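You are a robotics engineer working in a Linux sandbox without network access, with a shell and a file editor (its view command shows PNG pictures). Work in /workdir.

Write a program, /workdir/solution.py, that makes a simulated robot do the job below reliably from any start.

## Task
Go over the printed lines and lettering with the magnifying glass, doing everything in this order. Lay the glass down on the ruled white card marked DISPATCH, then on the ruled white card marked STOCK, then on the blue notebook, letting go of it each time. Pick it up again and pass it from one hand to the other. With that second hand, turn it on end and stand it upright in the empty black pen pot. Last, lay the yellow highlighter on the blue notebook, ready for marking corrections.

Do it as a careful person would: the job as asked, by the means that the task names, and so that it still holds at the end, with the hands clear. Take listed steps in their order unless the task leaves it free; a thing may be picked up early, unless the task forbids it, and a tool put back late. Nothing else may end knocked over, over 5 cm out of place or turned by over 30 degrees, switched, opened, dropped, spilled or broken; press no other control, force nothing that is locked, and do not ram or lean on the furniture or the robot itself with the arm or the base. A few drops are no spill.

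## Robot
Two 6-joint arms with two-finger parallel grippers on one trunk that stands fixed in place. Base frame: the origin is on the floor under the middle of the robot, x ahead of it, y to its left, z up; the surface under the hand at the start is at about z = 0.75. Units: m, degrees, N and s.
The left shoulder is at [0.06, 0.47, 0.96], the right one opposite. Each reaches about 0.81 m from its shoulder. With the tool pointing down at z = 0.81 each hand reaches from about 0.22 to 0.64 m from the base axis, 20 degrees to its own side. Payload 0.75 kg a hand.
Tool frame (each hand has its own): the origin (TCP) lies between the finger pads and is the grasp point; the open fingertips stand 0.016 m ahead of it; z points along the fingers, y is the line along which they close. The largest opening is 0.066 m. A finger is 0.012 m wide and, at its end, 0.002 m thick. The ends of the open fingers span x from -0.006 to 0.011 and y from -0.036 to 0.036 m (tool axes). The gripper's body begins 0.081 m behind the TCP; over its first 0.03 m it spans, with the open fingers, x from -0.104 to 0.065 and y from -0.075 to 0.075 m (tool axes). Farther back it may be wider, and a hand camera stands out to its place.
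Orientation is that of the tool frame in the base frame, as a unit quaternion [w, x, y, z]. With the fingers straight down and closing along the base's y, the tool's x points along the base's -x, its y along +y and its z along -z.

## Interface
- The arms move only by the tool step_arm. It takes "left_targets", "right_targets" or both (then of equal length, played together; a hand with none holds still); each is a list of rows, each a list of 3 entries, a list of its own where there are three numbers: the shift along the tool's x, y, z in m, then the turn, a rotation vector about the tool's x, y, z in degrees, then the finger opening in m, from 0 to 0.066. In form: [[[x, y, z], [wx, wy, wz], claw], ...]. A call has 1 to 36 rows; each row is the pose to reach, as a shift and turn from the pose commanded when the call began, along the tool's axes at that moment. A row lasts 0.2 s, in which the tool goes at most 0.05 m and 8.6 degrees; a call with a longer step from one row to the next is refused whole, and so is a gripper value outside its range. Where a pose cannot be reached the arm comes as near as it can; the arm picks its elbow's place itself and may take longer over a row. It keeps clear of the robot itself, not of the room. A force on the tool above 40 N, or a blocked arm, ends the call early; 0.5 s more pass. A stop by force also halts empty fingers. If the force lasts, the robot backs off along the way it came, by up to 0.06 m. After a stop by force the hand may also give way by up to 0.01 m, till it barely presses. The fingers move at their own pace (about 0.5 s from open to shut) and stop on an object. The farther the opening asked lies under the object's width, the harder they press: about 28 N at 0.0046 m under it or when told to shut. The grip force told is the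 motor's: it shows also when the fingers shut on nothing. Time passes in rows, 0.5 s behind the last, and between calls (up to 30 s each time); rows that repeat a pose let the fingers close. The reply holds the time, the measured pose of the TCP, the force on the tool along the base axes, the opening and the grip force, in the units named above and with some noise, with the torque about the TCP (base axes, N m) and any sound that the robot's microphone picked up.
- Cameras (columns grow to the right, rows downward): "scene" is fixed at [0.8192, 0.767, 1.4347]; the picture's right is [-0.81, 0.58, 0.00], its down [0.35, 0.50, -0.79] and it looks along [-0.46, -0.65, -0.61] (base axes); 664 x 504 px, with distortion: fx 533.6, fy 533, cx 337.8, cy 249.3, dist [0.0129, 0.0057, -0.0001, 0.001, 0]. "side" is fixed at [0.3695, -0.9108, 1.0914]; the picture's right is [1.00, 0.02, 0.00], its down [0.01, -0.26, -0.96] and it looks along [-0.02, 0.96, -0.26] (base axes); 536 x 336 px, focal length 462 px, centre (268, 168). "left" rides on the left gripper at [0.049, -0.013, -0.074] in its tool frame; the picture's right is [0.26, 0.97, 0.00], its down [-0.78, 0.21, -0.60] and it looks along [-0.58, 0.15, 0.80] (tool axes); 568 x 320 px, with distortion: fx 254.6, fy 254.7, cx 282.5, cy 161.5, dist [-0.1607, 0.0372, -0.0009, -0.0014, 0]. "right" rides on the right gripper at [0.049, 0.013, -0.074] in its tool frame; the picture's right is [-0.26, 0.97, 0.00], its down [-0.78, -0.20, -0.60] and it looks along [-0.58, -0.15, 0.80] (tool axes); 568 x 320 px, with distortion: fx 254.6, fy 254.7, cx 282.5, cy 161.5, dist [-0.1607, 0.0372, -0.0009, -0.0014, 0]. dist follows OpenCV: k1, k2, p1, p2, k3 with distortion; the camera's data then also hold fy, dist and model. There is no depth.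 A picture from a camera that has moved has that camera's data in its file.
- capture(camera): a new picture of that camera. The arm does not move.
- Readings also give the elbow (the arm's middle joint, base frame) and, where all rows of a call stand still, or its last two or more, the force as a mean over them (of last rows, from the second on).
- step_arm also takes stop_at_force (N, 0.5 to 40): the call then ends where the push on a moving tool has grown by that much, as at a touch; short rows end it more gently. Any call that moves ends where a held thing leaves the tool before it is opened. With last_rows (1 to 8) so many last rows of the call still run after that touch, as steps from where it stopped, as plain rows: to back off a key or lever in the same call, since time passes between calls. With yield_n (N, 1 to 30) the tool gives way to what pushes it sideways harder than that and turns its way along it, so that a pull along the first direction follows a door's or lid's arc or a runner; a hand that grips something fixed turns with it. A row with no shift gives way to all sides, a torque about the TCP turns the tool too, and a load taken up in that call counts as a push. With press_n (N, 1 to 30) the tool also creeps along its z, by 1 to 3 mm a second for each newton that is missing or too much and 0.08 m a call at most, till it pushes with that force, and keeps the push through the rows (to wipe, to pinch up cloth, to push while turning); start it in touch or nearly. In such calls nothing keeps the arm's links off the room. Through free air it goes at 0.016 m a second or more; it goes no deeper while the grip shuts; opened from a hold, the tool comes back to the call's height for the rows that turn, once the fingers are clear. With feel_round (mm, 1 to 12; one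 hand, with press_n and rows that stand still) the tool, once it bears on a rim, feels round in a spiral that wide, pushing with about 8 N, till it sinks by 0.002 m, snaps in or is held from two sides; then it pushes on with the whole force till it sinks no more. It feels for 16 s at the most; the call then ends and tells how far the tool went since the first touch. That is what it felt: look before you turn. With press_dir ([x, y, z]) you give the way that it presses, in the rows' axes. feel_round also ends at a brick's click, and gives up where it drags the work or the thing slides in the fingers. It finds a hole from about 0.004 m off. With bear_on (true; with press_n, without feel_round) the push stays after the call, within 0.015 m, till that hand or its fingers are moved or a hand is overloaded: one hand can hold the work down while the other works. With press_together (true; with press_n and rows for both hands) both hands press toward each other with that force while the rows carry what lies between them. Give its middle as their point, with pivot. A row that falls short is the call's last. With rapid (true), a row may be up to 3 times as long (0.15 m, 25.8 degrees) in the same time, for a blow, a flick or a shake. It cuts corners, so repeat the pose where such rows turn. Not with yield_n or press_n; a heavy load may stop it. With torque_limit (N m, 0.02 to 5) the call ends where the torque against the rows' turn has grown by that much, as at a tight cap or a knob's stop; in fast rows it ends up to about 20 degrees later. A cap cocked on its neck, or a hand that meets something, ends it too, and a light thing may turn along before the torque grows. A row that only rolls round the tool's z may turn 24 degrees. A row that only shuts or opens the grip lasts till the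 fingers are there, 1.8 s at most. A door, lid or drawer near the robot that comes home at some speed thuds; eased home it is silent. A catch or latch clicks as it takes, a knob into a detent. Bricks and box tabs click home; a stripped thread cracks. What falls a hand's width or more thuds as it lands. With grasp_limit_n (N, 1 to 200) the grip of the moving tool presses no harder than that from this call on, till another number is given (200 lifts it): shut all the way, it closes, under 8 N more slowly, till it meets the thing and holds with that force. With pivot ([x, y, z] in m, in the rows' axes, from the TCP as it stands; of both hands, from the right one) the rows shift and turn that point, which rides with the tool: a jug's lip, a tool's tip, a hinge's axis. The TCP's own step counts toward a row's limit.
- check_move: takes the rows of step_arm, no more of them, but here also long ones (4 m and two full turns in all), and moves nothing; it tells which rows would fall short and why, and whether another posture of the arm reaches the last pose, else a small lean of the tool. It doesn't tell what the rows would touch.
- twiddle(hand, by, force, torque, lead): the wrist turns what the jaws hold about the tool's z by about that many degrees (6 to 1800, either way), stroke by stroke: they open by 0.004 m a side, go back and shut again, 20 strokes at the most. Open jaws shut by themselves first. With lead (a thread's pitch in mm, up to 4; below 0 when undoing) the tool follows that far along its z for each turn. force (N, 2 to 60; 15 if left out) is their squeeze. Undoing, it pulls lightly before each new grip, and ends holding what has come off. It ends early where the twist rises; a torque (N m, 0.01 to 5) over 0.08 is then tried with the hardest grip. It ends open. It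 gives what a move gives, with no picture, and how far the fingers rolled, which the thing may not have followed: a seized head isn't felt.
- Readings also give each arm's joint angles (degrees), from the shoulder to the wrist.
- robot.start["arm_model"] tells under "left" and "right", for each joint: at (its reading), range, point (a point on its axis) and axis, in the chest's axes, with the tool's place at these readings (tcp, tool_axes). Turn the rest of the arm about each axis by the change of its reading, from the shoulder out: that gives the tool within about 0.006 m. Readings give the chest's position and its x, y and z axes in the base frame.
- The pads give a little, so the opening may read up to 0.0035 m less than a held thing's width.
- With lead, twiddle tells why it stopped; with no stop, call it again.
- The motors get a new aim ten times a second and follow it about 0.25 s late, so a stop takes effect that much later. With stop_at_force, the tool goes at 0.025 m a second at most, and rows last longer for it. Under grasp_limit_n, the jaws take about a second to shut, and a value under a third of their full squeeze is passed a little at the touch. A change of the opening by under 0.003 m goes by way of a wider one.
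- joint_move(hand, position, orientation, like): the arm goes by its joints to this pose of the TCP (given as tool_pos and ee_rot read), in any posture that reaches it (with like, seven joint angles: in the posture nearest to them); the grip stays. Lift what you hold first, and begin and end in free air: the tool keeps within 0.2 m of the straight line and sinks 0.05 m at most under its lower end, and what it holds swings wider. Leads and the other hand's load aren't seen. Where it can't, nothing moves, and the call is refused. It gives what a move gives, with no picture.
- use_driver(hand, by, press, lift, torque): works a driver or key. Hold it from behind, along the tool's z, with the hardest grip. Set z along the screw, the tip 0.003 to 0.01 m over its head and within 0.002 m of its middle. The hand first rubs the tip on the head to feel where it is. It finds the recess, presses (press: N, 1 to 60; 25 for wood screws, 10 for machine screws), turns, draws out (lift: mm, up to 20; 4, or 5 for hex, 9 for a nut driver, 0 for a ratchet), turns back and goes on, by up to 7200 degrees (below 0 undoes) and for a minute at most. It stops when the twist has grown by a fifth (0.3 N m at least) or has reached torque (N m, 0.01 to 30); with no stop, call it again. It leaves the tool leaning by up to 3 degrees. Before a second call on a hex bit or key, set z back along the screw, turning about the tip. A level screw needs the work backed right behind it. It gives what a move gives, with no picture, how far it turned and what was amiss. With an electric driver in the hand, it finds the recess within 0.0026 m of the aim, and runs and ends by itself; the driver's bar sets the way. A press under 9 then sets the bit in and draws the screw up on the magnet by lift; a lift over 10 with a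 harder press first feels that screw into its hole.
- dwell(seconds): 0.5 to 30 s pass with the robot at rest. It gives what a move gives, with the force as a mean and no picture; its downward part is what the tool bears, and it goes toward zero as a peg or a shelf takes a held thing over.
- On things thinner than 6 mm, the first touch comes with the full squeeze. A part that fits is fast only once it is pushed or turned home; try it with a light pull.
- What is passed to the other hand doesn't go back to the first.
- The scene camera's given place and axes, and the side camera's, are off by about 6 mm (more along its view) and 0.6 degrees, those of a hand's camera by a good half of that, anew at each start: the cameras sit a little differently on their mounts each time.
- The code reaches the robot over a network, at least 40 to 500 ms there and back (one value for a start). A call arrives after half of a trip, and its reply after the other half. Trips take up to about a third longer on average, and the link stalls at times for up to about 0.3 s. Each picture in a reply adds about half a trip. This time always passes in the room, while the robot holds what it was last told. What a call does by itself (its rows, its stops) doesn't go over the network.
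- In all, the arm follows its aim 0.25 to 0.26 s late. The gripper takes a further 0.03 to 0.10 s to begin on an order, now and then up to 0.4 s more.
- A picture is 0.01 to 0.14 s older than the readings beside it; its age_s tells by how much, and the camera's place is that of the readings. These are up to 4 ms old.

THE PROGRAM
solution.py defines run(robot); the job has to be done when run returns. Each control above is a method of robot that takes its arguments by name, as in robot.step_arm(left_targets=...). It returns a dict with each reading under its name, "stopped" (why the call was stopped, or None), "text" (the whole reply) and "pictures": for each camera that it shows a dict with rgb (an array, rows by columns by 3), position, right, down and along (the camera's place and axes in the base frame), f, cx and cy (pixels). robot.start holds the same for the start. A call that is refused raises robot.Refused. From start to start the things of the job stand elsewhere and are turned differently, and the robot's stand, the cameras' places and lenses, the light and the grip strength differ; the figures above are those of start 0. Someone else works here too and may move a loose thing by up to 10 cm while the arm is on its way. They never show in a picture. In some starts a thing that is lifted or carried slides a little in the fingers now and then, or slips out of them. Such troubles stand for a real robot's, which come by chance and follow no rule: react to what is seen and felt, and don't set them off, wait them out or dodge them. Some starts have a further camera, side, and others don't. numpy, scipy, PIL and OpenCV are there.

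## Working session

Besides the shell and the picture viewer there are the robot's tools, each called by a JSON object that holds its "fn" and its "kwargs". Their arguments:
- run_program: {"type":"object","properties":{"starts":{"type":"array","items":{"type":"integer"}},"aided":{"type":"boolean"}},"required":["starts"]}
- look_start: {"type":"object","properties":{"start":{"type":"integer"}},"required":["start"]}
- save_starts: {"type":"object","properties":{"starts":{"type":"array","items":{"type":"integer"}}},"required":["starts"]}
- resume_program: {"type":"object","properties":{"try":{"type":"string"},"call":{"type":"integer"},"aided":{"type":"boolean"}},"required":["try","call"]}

Start 0 reads:
time: 0.0
left_tool_pos: [0.4507, 0.3921, 1.0585]
left_ee_rot: [-0.006, 0.001, 1.0, 0.001]
left_contact_force: [0.7, -0.1, -0.7]
left_torque: [0.01, -0.04, -0.03]
left_grip_width: 0.066
left_gripper_force: 0.1
left_joint angles: [11.2, 8.0, 0.0, 80.1, 0.1, 92.5, 11.1]
left_elbow: [0.157, 0.4499, 1.2502]
right_tool_pos: [0.351, -0.049, 1.0324]
right_ee_rot: [-0.003, 0.0, 1.0, -0.006]
right_contact_force: [0.8, 0.7, 0.7]
right_torque: [0.04, 0.03, 0.0]
right_grip_width: 0.0661
right_gripper_force: 0.0
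right_joint angles: [55.4, 35.0, 0.0, 43.3, 0.0, 102.6, 55.3]
right_elbow: [0.184, -0.2874, 1.1721]
chest position: [-0.0001, 0.0001, 0.96]
chest axes: [[1.0, -0.0002, 0.0], [0.0002, 1.0, 0.0], [0.0, 0.0, 1.0]]
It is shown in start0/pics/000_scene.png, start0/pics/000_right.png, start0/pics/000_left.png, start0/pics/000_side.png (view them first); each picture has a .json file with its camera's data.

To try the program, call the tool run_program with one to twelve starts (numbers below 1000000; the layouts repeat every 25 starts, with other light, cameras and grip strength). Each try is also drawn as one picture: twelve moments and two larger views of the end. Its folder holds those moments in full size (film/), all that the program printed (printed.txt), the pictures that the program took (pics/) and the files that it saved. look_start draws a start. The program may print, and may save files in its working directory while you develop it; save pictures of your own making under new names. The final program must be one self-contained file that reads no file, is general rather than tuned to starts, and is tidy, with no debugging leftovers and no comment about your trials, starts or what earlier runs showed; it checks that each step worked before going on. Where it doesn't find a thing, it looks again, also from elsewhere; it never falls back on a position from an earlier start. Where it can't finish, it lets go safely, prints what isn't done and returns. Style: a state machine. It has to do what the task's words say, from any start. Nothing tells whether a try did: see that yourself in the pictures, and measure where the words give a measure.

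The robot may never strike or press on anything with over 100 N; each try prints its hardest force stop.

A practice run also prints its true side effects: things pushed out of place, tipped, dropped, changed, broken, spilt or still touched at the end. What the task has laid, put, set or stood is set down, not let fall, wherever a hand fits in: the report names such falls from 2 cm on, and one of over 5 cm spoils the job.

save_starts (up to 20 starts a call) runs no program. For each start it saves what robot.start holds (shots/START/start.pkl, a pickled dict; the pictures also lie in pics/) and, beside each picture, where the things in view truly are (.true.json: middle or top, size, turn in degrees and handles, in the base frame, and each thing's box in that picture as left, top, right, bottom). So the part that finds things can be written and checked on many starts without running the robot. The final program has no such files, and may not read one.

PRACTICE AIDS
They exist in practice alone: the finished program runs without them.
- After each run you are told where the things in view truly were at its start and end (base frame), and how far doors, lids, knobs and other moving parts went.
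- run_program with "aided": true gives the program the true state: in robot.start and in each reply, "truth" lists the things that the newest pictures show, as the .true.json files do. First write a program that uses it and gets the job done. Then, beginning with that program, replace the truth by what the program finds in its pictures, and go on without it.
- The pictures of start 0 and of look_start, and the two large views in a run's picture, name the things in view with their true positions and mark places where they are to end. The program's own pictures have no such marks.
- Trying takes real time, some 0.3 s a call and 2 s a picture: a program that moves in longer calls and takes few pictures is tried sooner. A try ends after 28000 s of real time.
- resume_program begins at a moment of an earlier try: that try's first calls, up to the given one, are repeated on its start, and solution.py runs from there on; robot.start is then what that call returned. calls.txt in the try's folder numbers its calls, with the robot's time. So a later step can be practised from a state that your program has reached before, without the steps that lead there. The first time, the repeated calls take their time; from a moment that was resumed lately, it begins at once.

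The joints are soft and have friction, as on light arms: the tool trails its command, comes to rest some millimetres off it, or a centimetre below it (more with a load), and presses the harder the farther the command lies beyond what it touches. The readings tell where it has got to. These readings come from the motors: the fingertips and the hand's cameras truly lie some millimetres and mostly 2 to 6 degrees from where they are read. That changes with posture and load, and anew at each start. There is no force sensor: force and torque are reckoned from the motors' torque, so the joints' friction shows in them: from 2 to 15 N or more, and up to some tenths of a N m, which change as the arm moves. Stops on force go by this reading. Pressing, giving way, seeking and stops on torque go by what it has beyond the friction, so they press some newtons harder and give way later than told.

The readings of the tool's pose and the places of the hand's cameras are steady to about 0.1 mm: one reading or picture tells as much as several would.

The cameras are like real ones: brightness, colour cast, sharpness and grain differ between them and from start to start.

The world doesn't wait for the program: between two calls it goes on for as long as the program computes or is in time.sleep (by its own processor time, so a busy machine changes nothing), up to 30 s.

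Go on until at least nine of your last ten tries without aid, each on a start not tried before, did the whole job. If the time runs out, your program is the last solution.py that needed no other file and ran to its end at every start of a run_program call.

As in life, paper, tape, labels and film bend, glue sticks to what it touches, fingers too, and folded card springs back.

```bash
cd /workdir; ls -laR . | head -60; cat start0/pics/*.json; python3 -c "import numpy, scipy, cv2, PIL, sys; print(sys.version, numpy.__version__, scipy.__version__, cv2.__version__, PIL.__version__)"; nproc; free -g
```

```text
.:
total 16
drwxr-xr-x  4 agent agent 4096 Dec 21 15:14 .
drwxr-xr-x 22 root  root  4096 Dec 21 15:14 ..
drwxr-xr-x  2 agent agent 4096 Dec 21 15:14 pics
drwxr-xr-x  3 agent agent 4096 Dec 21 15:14 start0

./pics:
total 8
drwxr-xr-x 2 agent agent 4096 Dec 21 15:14 .
drwxr-xr-x 4 agent agent 4096 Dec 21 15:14 ..

./start0:
total 12
drwxr-xr-x 3 agent agent 4096 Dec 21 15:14 .
drwxr-xr-x 4 agent agent 4096 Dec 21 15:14 ..
drwxr-xr-x 2 agent agent 4096 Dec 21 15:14 pics

./start0/pics:
total 1112
drwxr-xr-x 2 agent agent   4096 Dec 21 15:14 .
drwxr-xr-x 3 agent agent   4096 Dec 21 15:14 ..
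-rw-r--r-- 1 agent agent    278 Jan  1  1970 000_left.json
-rw-r--r-- 1 agent agent 216897 Jan  1  1970 000_left.png
-rw-r--r-- 1 agent agent    281 Jan  1  1970 000_right.json
-rw-r--r-- 1 agent agent 225056 Jan  1  1970 000_right.png
-rw-r--r-- 1 agent agent    272 Jan  1  1970 000_scene.json
-rw-r--r-- 1 agent agent 442256 Jan  1  1970 000_scene.png
-rw-r--r-- 1 agent agent    196 Jan  1  1970 000_side.json
-rw-r--r-- 1 agent agent 225285 Jan  1  1970 000_side.png
{"position": [0.4022, 0.3796, 1.1324], "right": [-0.2553, 0.9669, 0.0035], "down": [0.7823, 0.2044, 0.5885], "along": [0.5682, 0.1531, -0.8085], "f": 254.6, "cx": 282.5, "cy": 161.5, "fy": 254.7, "dist": [-0.1607, 0.0372, -0.0009, -0.0014, 0], "model": "radial", "age_s": 0.036}{"position": [0.3033, -0.0355, 1.1065], "right": [0.2549, 0.9668, -0.0142], "down": [0.7796, -0.1968, 0.5946], "along": [0.5721, -0.1626, -0.8039], "f": 254.6, "cx": 282.5, "cy": 161.5, "fy": 254.7, "dist": [-0.1607, 0.0372, -0.0009, -0.0014, 0], "model": "radial", "age_s": 0.035}{"position": [0.8192, 0.767, 1.4347], "right": [-0.8145, 0.5801, 0.0], "down": [0.3535, 0.4964, -0.7929], "along": [-0.46, -0.6458, -0.6094], "f": 533.6, "cx": 337.8, "cy": 249.3, "fy": 533.0, "dist": [0.0129, 0.0057, -0.0001, 0.001, 0], "model": "radial", "age_s": 0.037}{"position": [0.3695, -0.9108, 1.0914], "right": [0.9997, 0.0228, 0.0], "down": [0.006, -0.2632, -0.9647], "along": [-0.022, 0.9645, -0.2632], "f": 461.6, "cx": 268.0, "cy": 168.0, "age_s": 0.047}3.13.15 (main, Aug  5 2026, 12:25:43) [GCC 15.3.0] 2.3.5 1.16.1 4.12.0 12.3.0
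2
               total        used        free      shared  buff/cache   available
Mem:               3           0           3           0           0           3
Swap:              0           0           0
```

View /workdir/start0/pics/000_scene.png

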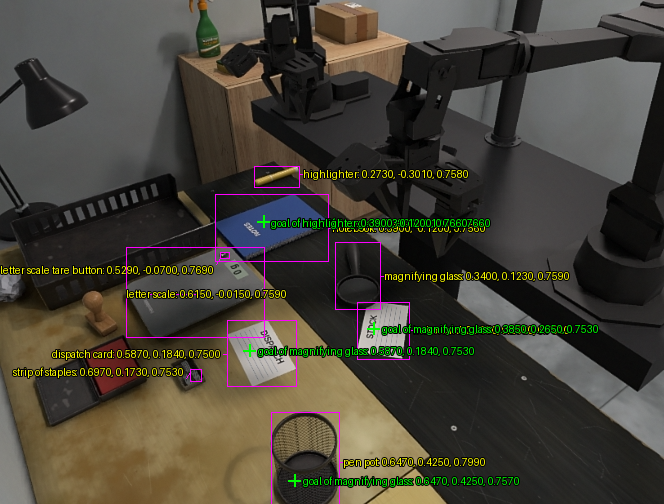

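View /workdir/start0/pics/000_right.png

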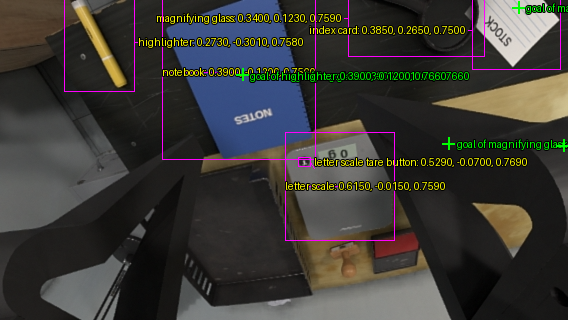

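View /workdir/start0/pics/000_left.png

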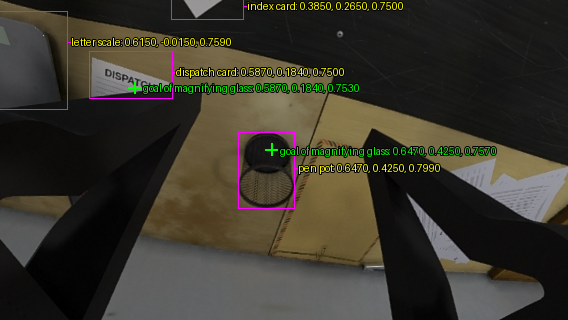

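View /workdir/start0/pics/000_side.png

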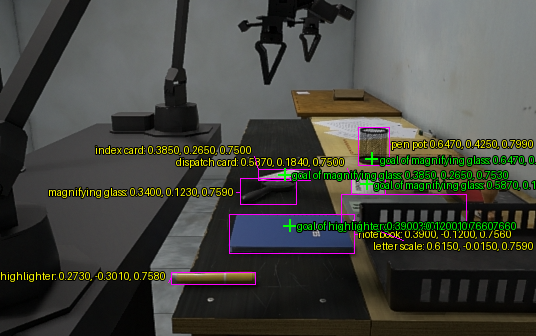

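{"fn": "save_starts", "kwargs": {"starts": [0,1,2,3,4,5,6,7,8,9,10,11,12,13,14,15,16,17,18,19]}}

```text
shots/0: start.pkl, pics/000_scene.true.json, pics/000_right.true.json, pics/000_left.true.json, pics/000_side.true.json
shots/1: start.pkl, pics/000_scene.true.json, pics/000_right.true.json, pics/000_left.true.json, pics/000_side.true.json
shots/2: start.pkl, pics/000_scene.true.json, pics/000_right.true.json, pics/000_left.true.json, pics/000_side.true.json
shots/3: start.pkl, pics/000_scene.true.json, pics/000_right.true.json, pics/000_left.true.json, pics/000_side.true.json
shots/4: start.pkl, pics/000_scene.true.json, pics/000_right.true.json, pics/000_left.true.json, pics/000_side.true.json
shots/5: start.pkl, pics/000_scene.true.json, pics/000_right.true.json, pics/000_left.true.json, pics/000_side.true.json
shots/6: start.pkl, pics/000_scene.true.json, pics/000_right.true.json, pics/000_left.true.json, pics/000_side.true.json
shots/7: start.pkl, pics/000_scene.true.json, pics/000_right.true.json, pics/000_left.true.json, pics/000_side.true.json
shots/8: start.pkl, pics/000_scene.true.json, pics/000_right.true.json, pics/000_left.true.json, pics/000_side.true.json
shots/9: start.pkl, pics/000_scene.true.json, pics/000_right.true.json, pics/000_left.true.json, pics/000_side.true.json
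shots/10: start.pkl, pics/000_scene.true.json, pics/000_right.true.json, pics/000_left.true.json, pics/000_side.true.json
shots/11: start.pkl, pics/000_scene.true.json, pics/000_right.true.json, pics/000_left.true.json, pics/000_side.true.json
shots/12: start.pkl, pics/000_scene.true.json, pics/000_right.true.json, pics/000_left.true.json, pics/000_side.true.json
shots/13: start.pkl, pics/000_scene.true.json, pics/000_right.true.json, pics/000_left.true.json, pics/000_side.true.json
shots/14: start.pkl, pics/000_scene.true.json, pics/000_right.true.json, pics/000_left.true.json, pics/000_side.true.json
shots/15: start.pkl, pics/000_scene.true.json, pics/000_right.true.json, pics/000_left.true.json, pics/000_side.true.json
shots/16: start.pkl, pics/000_scene.true.json, pics/000_right.true.json, pics/000_left.true.json, pics/000_side.true.json
shots/17: start.pkl, pics/000_scene.true.json, pics/000_right.true.json, pics/000_left.true.json, pics/000_side.true.json
shots/18: start.pkl, pics/000_scene.true.json, pics/000_right.true.json, pics/000_left.true.json, pics/000_side.true.json
shots/19: start.pkl, pics/000_scene.true.json, pics/000_right.true.json, pics/000_left.true.json, pics/000_side.true.json
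```

{"fn": "save_starts", "kwargs": {"starts": [20,21,22,23,24,25,26,27,28,29,30,31,32,33,34,35,36,37,38,39]}}

```text
shots/20: start.pkl, pics/000_scene.true.json, pics/000_right.true.json, pics/000_left.true.json, pics/000_side.true.json
shots/21: start.pkl, pics/000_scene.true.json, pics/000_right.true.json, pics/000_left.true.json, pics/000_side.true.json
shots/22: start.pkl, pics/000_scene.true.json, pics/000_right.true.json, pics/000_left.true.json, pics/000_side.true.json
shots/23: start.pkl, pics/000_scene.true.json, pics/000_right.true.json, pics/000_left.true.json, pics/000_side.true.json
shots/24: start.pkl, pics/000_scene.true.json, pics/000_right.true.json, pics/000_left.true.json, pics/000_side.true.json
shots/25: start.pkl, pics/000_scene.true.json, pics/000_right.true.json, pics/000_left.true.json, pics/000_side.true.json
shots/26: start.pkl, pics/000_scene.true.json, pics/000_right.true.json, pics/000_left.true.json, pics/000_side.true.json
shots/27: start.pkl, pics/000_scene.true.json, pics/000_right.true.json, pics/000_left.true.json, pics/000_side.true.json
shots/28: start.pkl, pics/000_scene.true.json, pics/000_right.true.json, pics/000_left.true.json, pics/000_side.true.json
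shots/29: start.pkl, pics/000_scene.true.json, pics/000_right.true.json, pics/000_left.true.json, pics/000_side.true.json
shots/30: start.pkl, pics/000_scene.true.json, pics/000_right.true.json, pics/000_left.true.json, pics/000_side.true.json
shots/31: start.pkl, pics/000_scene.true.json, pics/000_right.true.json, pics/000_left.true.json, pics/000_side.true.json
shots/32: start.pkl, pics/000_scene.true.json, pics/000_right.true.json, pics/000_left.true.json, pics/000_side.true.json
shots/33: start.pkl, pics/000_scene.true.json, pics/000_right.true.json, pics/000_left.true.json, pics/000_side.true.json
shots/34: start.pkl, pics/000_scene.true.json, pics/000_right.true.json, pics/000_left.true.json, pics/000_side.true.json
shots/35: start.pkl, pics/000_scene.true.json, pics/000_right.true.json, pics/000_left.true.json, pics/000_side.true.json
shots/36: start.pkl, pics/000_scene.true.json, pics/000_right.true.json, pics/000_left.true.json, pics/000_side.true.json
shots/37: start.pkl, pics/000_scene.true.json, pics/000_right.true.json, pics/000_left.true.json, pics/000_side.true.json
shots/38: start.pkl, pics/000_scene.true.json, pics/000_right.true.json, pics/000_left.true.json, pics/000_side.true.json
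shots/39: start.pkl, pics/000_scene.true.json, pics/000_right.true.json, pics/000_left.true.json, pics/000_side.true.json
```

```bash
cd /workdir; ls shots/0 shots/0/pics; cat shots/0/pics/000_scene.true.json; echo; python3 -c "
import pickle
d=pickle.load(open('shots/0/start.pkl','rb'))
for k,v in d.items():
    if k=='pictures':
        for c,p in v.items(): print(c,{kk:(vv if kk!='rgb' else vv.shape) for kk,vv in p.items()})
    else: print(k,repr(v))
"
```

```text
shots/0:
pics
start.pkl

shots/0/pics:
000_left.json
000_left.png
000_left.true.json
000_right.json
000_right.png
000_right.true.json
000_scene.json
000_scene.png
000_scene.true.json
000_side.json
000_side.png
000_side.true.json
{"time_s": 0.0, "things": [{"name": "magnifying glass", "centre": [0.34, 0.123, 0.759], "size": [0.19, 0.083, 0.018], "yaw": 58.0, "tilt": 1, "foot_top_z": [0.749, 0.769], "handles": [[0.315, 0.083, 0.759]], "box": [335, 242, 380, 309]}, {"name": "dispatch card", "centre": [0.587, 0.184, 0.75], "size": [0.127, 0.076, 0.0], "yaw": 82.0, "tilt": 0, "foot_top_z": [0.75, 0.75], "box": [227, 320, 296, 386]}, {"name": "index card", "centre": [0.385, 0.265, 0.75], "size": [0.127, 0.076, 0.0], "yaw": -136.0, "tilt": 0, "foot_top_z": [0.75, 0.75], "box": [357, 302, 409, 359]}, {"name": "notebook", "centre": [0.39, -0.12, 0.756], "size": [0.155, 0.21, 0.013], "yaw": -90.0, "tilt": 0, "foot_top_z": [0.75, 0.763], "box": [215, 194, 328, 261]}, {"name": "pen pot", "centre": [0.647, 0.425, 0.799], "size": [0.08, 0.08, 0.098], "yaw": 120.0, "tilt": 0, "foot_top_z": [0.75, 0.848], "box": [271, 412, 339, 507]}, {"name": "highlighter", "centre": [0.273, -0.301, 0.758], "size": [0.122, 0.017, 0.017], "yaw": 1.0, "tilt": 0, "foot_top_z": [0.75, 0.767], "box": [254, 166, 299, 187]}, {"name": "letter scale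 tare button", "centre": [0.529, -0.07, 0.769], "handles": [[0.529, -0.07, 0.771]], "moves": "slides", "axis": [0.0, 0.0, -1.0], "now": -0.0, "shut_open": [0.0, 0.002], "box": [220, 252, 229, 258]}, {"name": "letter scale", "centre": [0.615, -0.015, 0.759], "size": [0.17, 0.22, 0.018], "yaw": -90.0, "tilt": 0, "foot_top_z": [0.75, 0.768], "box": [126, 247, 264, 337]}, {"name": "strip of staples", "centre": [0.697, 0.173, 0.753], "size": [0.025, 0.009, 0.005], "yaw": -90.0, "tilt": 0, "foot_top_z": [0.751, 0.756], "box": [190, 369, 201, 381]}]}
stopped None
text 'time: 0.0\nleft_tool_pos: [0.4507, 0.3921, 1.0585]\nleft_ee_rot: [-0.006, 0.001, 1.0, 0.001]\nleft_contact_force: [0.7, -0.1, -0.7]\nleft_torque: [0.01, -0.04, -0.03]\nleft_grip_width: 0.066\nleft_gripper_force: 0.1\nleft_joint angles: [11.2, 8.0, 0.0, 80.1, 0.1, 92.5, 11.1]\nleft_elbow: [0.157, 0.4499, 1.2502]\nright_tool_pos: [0.351, -0.049, 1.0324]\nright_ee_rot: [-0.003, 0.0, 1.0, -0.006]\nright_contact_force: [0.8, 0.7, 0.7]\nright_torque: [0.04, 0.03, 0.0]\nright_grip_width: 0.0661\nright_gripper_force: 0.0\nright_joint angles: [55.4, 35.0, 0.0, 43.3, 0.0, 102.6, 55.3]\nright_elbow: [0.184, -0.2874, 1.1721]\nchest position: [-0.0001, 0.0001, 0.96]\nchest axes: [[1.0, -0.0002, 0.0], [0.0002, 1.0, 0.0], [0.0, 0.0, 1.0]]'
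time 0.0
left_tool_pos [0.4507, 0.3921, 1.0585]
left_ee_rot [-0.006, 0.001, 1.0, 0.001]
left_contact_force [0.7, -0.1, -0.7]
left_torque [0.01, -0.04, -0.03]
left_grip_width 0.066
left_gripper_force 0.1
left_joint angles [11.2, 8.0, 0.0, 80.1, 0.1, 92.5, 11.1]
left_elbow [0.157, 0.4499, 1.2502]
right_tool_pos [0.351, -0.049, 1.0324]
right_ee_rot [-0.003, 0.0, 1.0, -0.006]
right_contact_force [0.8, 0.7, 0.7]
right_torque [0.04, 0.03, 0.0]
right_grip_width 0.0661
right_gripper_force 0.0
right_joint angles [55.4, 35.0, 0.0, 43.3, 0.0, 102.6, 55.3]
right_elbow [0.184, -0.2874, 1.1721]
chest position [-0.0001, 0.0001, 0.96]
chest axes [[1.0, -0.0002, 0.0], [0.0002, 1.0, 0.0], [0.0, 0.0, 1.0]]
scene {'position': array([0.8192, 0.767 , 1.4347]), 'right': array([-0.8145,  0.5801,  0.    ]), 'down': array([ 0.3535,  0.4964, -0.7929]), 'along': array([-0.46  , -0.6458, -0.6094]), 'f': 533.6, 'cx': 337.8, 'cy': 249.3, 'fy': 533.0, 'dist': array([ 0.0129,  0.0057, -0.0001,  0.001 ,  0.    ]), 'model': 'radial', 'age_s': 0.037, 'rgb': (504, 664, 3)}
right {'position': array([ 0.3033, -0.0355,  1.1065]), 'right': array([ 0.2549,  0.9668, -0.0142]), 'down': array([ 0.7796, -0.1968,  0.5946]), 'along': array([ 0.5721, -0.1626, -0.8039]), 'f': 254.6, 'cx': 282.5, 'cy': 161.5, 'fy': 254.7, 'dist': array([-0.1607,  0.0372, -0.0009, -0.0014,  0.    ]), 'model': 'radial', 'age_s': 0.035, 'rgb': (320, 568, 3)}
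left {'position': array([0.4022, 0.3796, 1.1324]), 'right': array([-0.2553,  0.9669,  0.0035]), 'down': array([0.7823, 0.2044, 0.5885]), 'along': array([ 0.5682,  0.1531, -0.8085]), 'f': 254.6, 'cx': 282.5, 'cy': 161.5, 'fy': 254.7, 'dist': array([-0.1607,  0.0372, -0.0009, -0.0014,  0.    ]), 'model': 'radial', 'age_s': 0.036, 'rgb': (320, 568, 3)}
side {'position': array([ 0.3695, -0.9108,  1.0914]), 'right': array([0.9997, 0.0228, 0.    ]), 'down': array([ 0.006 , -0.2632, -0.9647]), 'along': array([-0.022 ,  0.9645, -0.2632]), 'f': 461.6, 'cx': 268.0, 'cy': 168.0, 'age_s': 0.047, 'rgb': (336, 536, 3)}
arm_model {'left': {'at': [11.24, 8.04, 0.0, 80.13, 0.07, 92.54, 11.14], 'range': [[-175.0, 175.0], [-104.0, 70.0], [0.0, 0.0], [2.0, 178.0], [-175.0, 175.0], [-105.0, 126.0], [-175.0, 175.0]], 'point': [[0.06, 0.47, -0.048], [0.06, 0.47, 0.0], [0.06, 0.47, 0.0], [0.159, 0.4503, 0.2887], [0.3551, 0.4114, 0.2951], [0.4531, 0.3919, 0.2983], [0.4518, 0.392, 0.1935]], 'axis': [[0.0, 0.0, -1.0], [0.195, 0.9808, 0.0], [0.0, 0.0, 0.0], [0.195, 0.9808, 0.0], [-0.9803, 0.1949, -0.0318], [0.195, 0.9808, -0.0013], [0.0126, -0.0012, 0.9999]], 'slides': [False, False, False, False, False, False, False], 'tcp': [0.4507, 0.3921, 0.0985], 'tool_axes': [[-0.9999, 0.0011, 0.0118], [0.0011, 1.0, 0.0012], [-0.0118, 0.0012, -0.9999]]}, 'right': {'at': [55.36, 35.04, 0.0, 43.26, -0.05, 102.56, 55.26], 'range': [[-175.0, 175.0], [-104.0, 70.0], [0.0, 0.0], [2.0, 178.0], [-175.0, 175.0], [-105.0, 126.0], [-175.0, 175.0]], 'point': [[0.06, -0.47, -0.0481], [0.06, -0.47, 0.0], [0.06, -0.47, 0.0], [0.1856, -0.2882, 0.2114], [0.2969, -0.127, 0.252], [0.3526, -0.0465, 0.2723], [0.3518, -0.0478, 0.1675]], 'axis': [[0.0, 0.0, 1.0], [-0.8227, 0.5684, 0.0], [0.0, 0.0, 0.0], [-0.8227, 0.5684, 0.0], [0.5566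, 0.8056, 0.2028], [-0.8226, 0.5686, -0.0008], [-0.0079, -0.0129, -0.9999]], 'slides': [False, False, False, False, False, False, False], 'tcp': [0.3511, -0.049, 0.0725], 'tool_axes': [[-1.0, -0.0007, 0.0071], [-0.0008, 0.9999, -0.0129], [-0.0071, -0.0129, -0.9999]]}}
```

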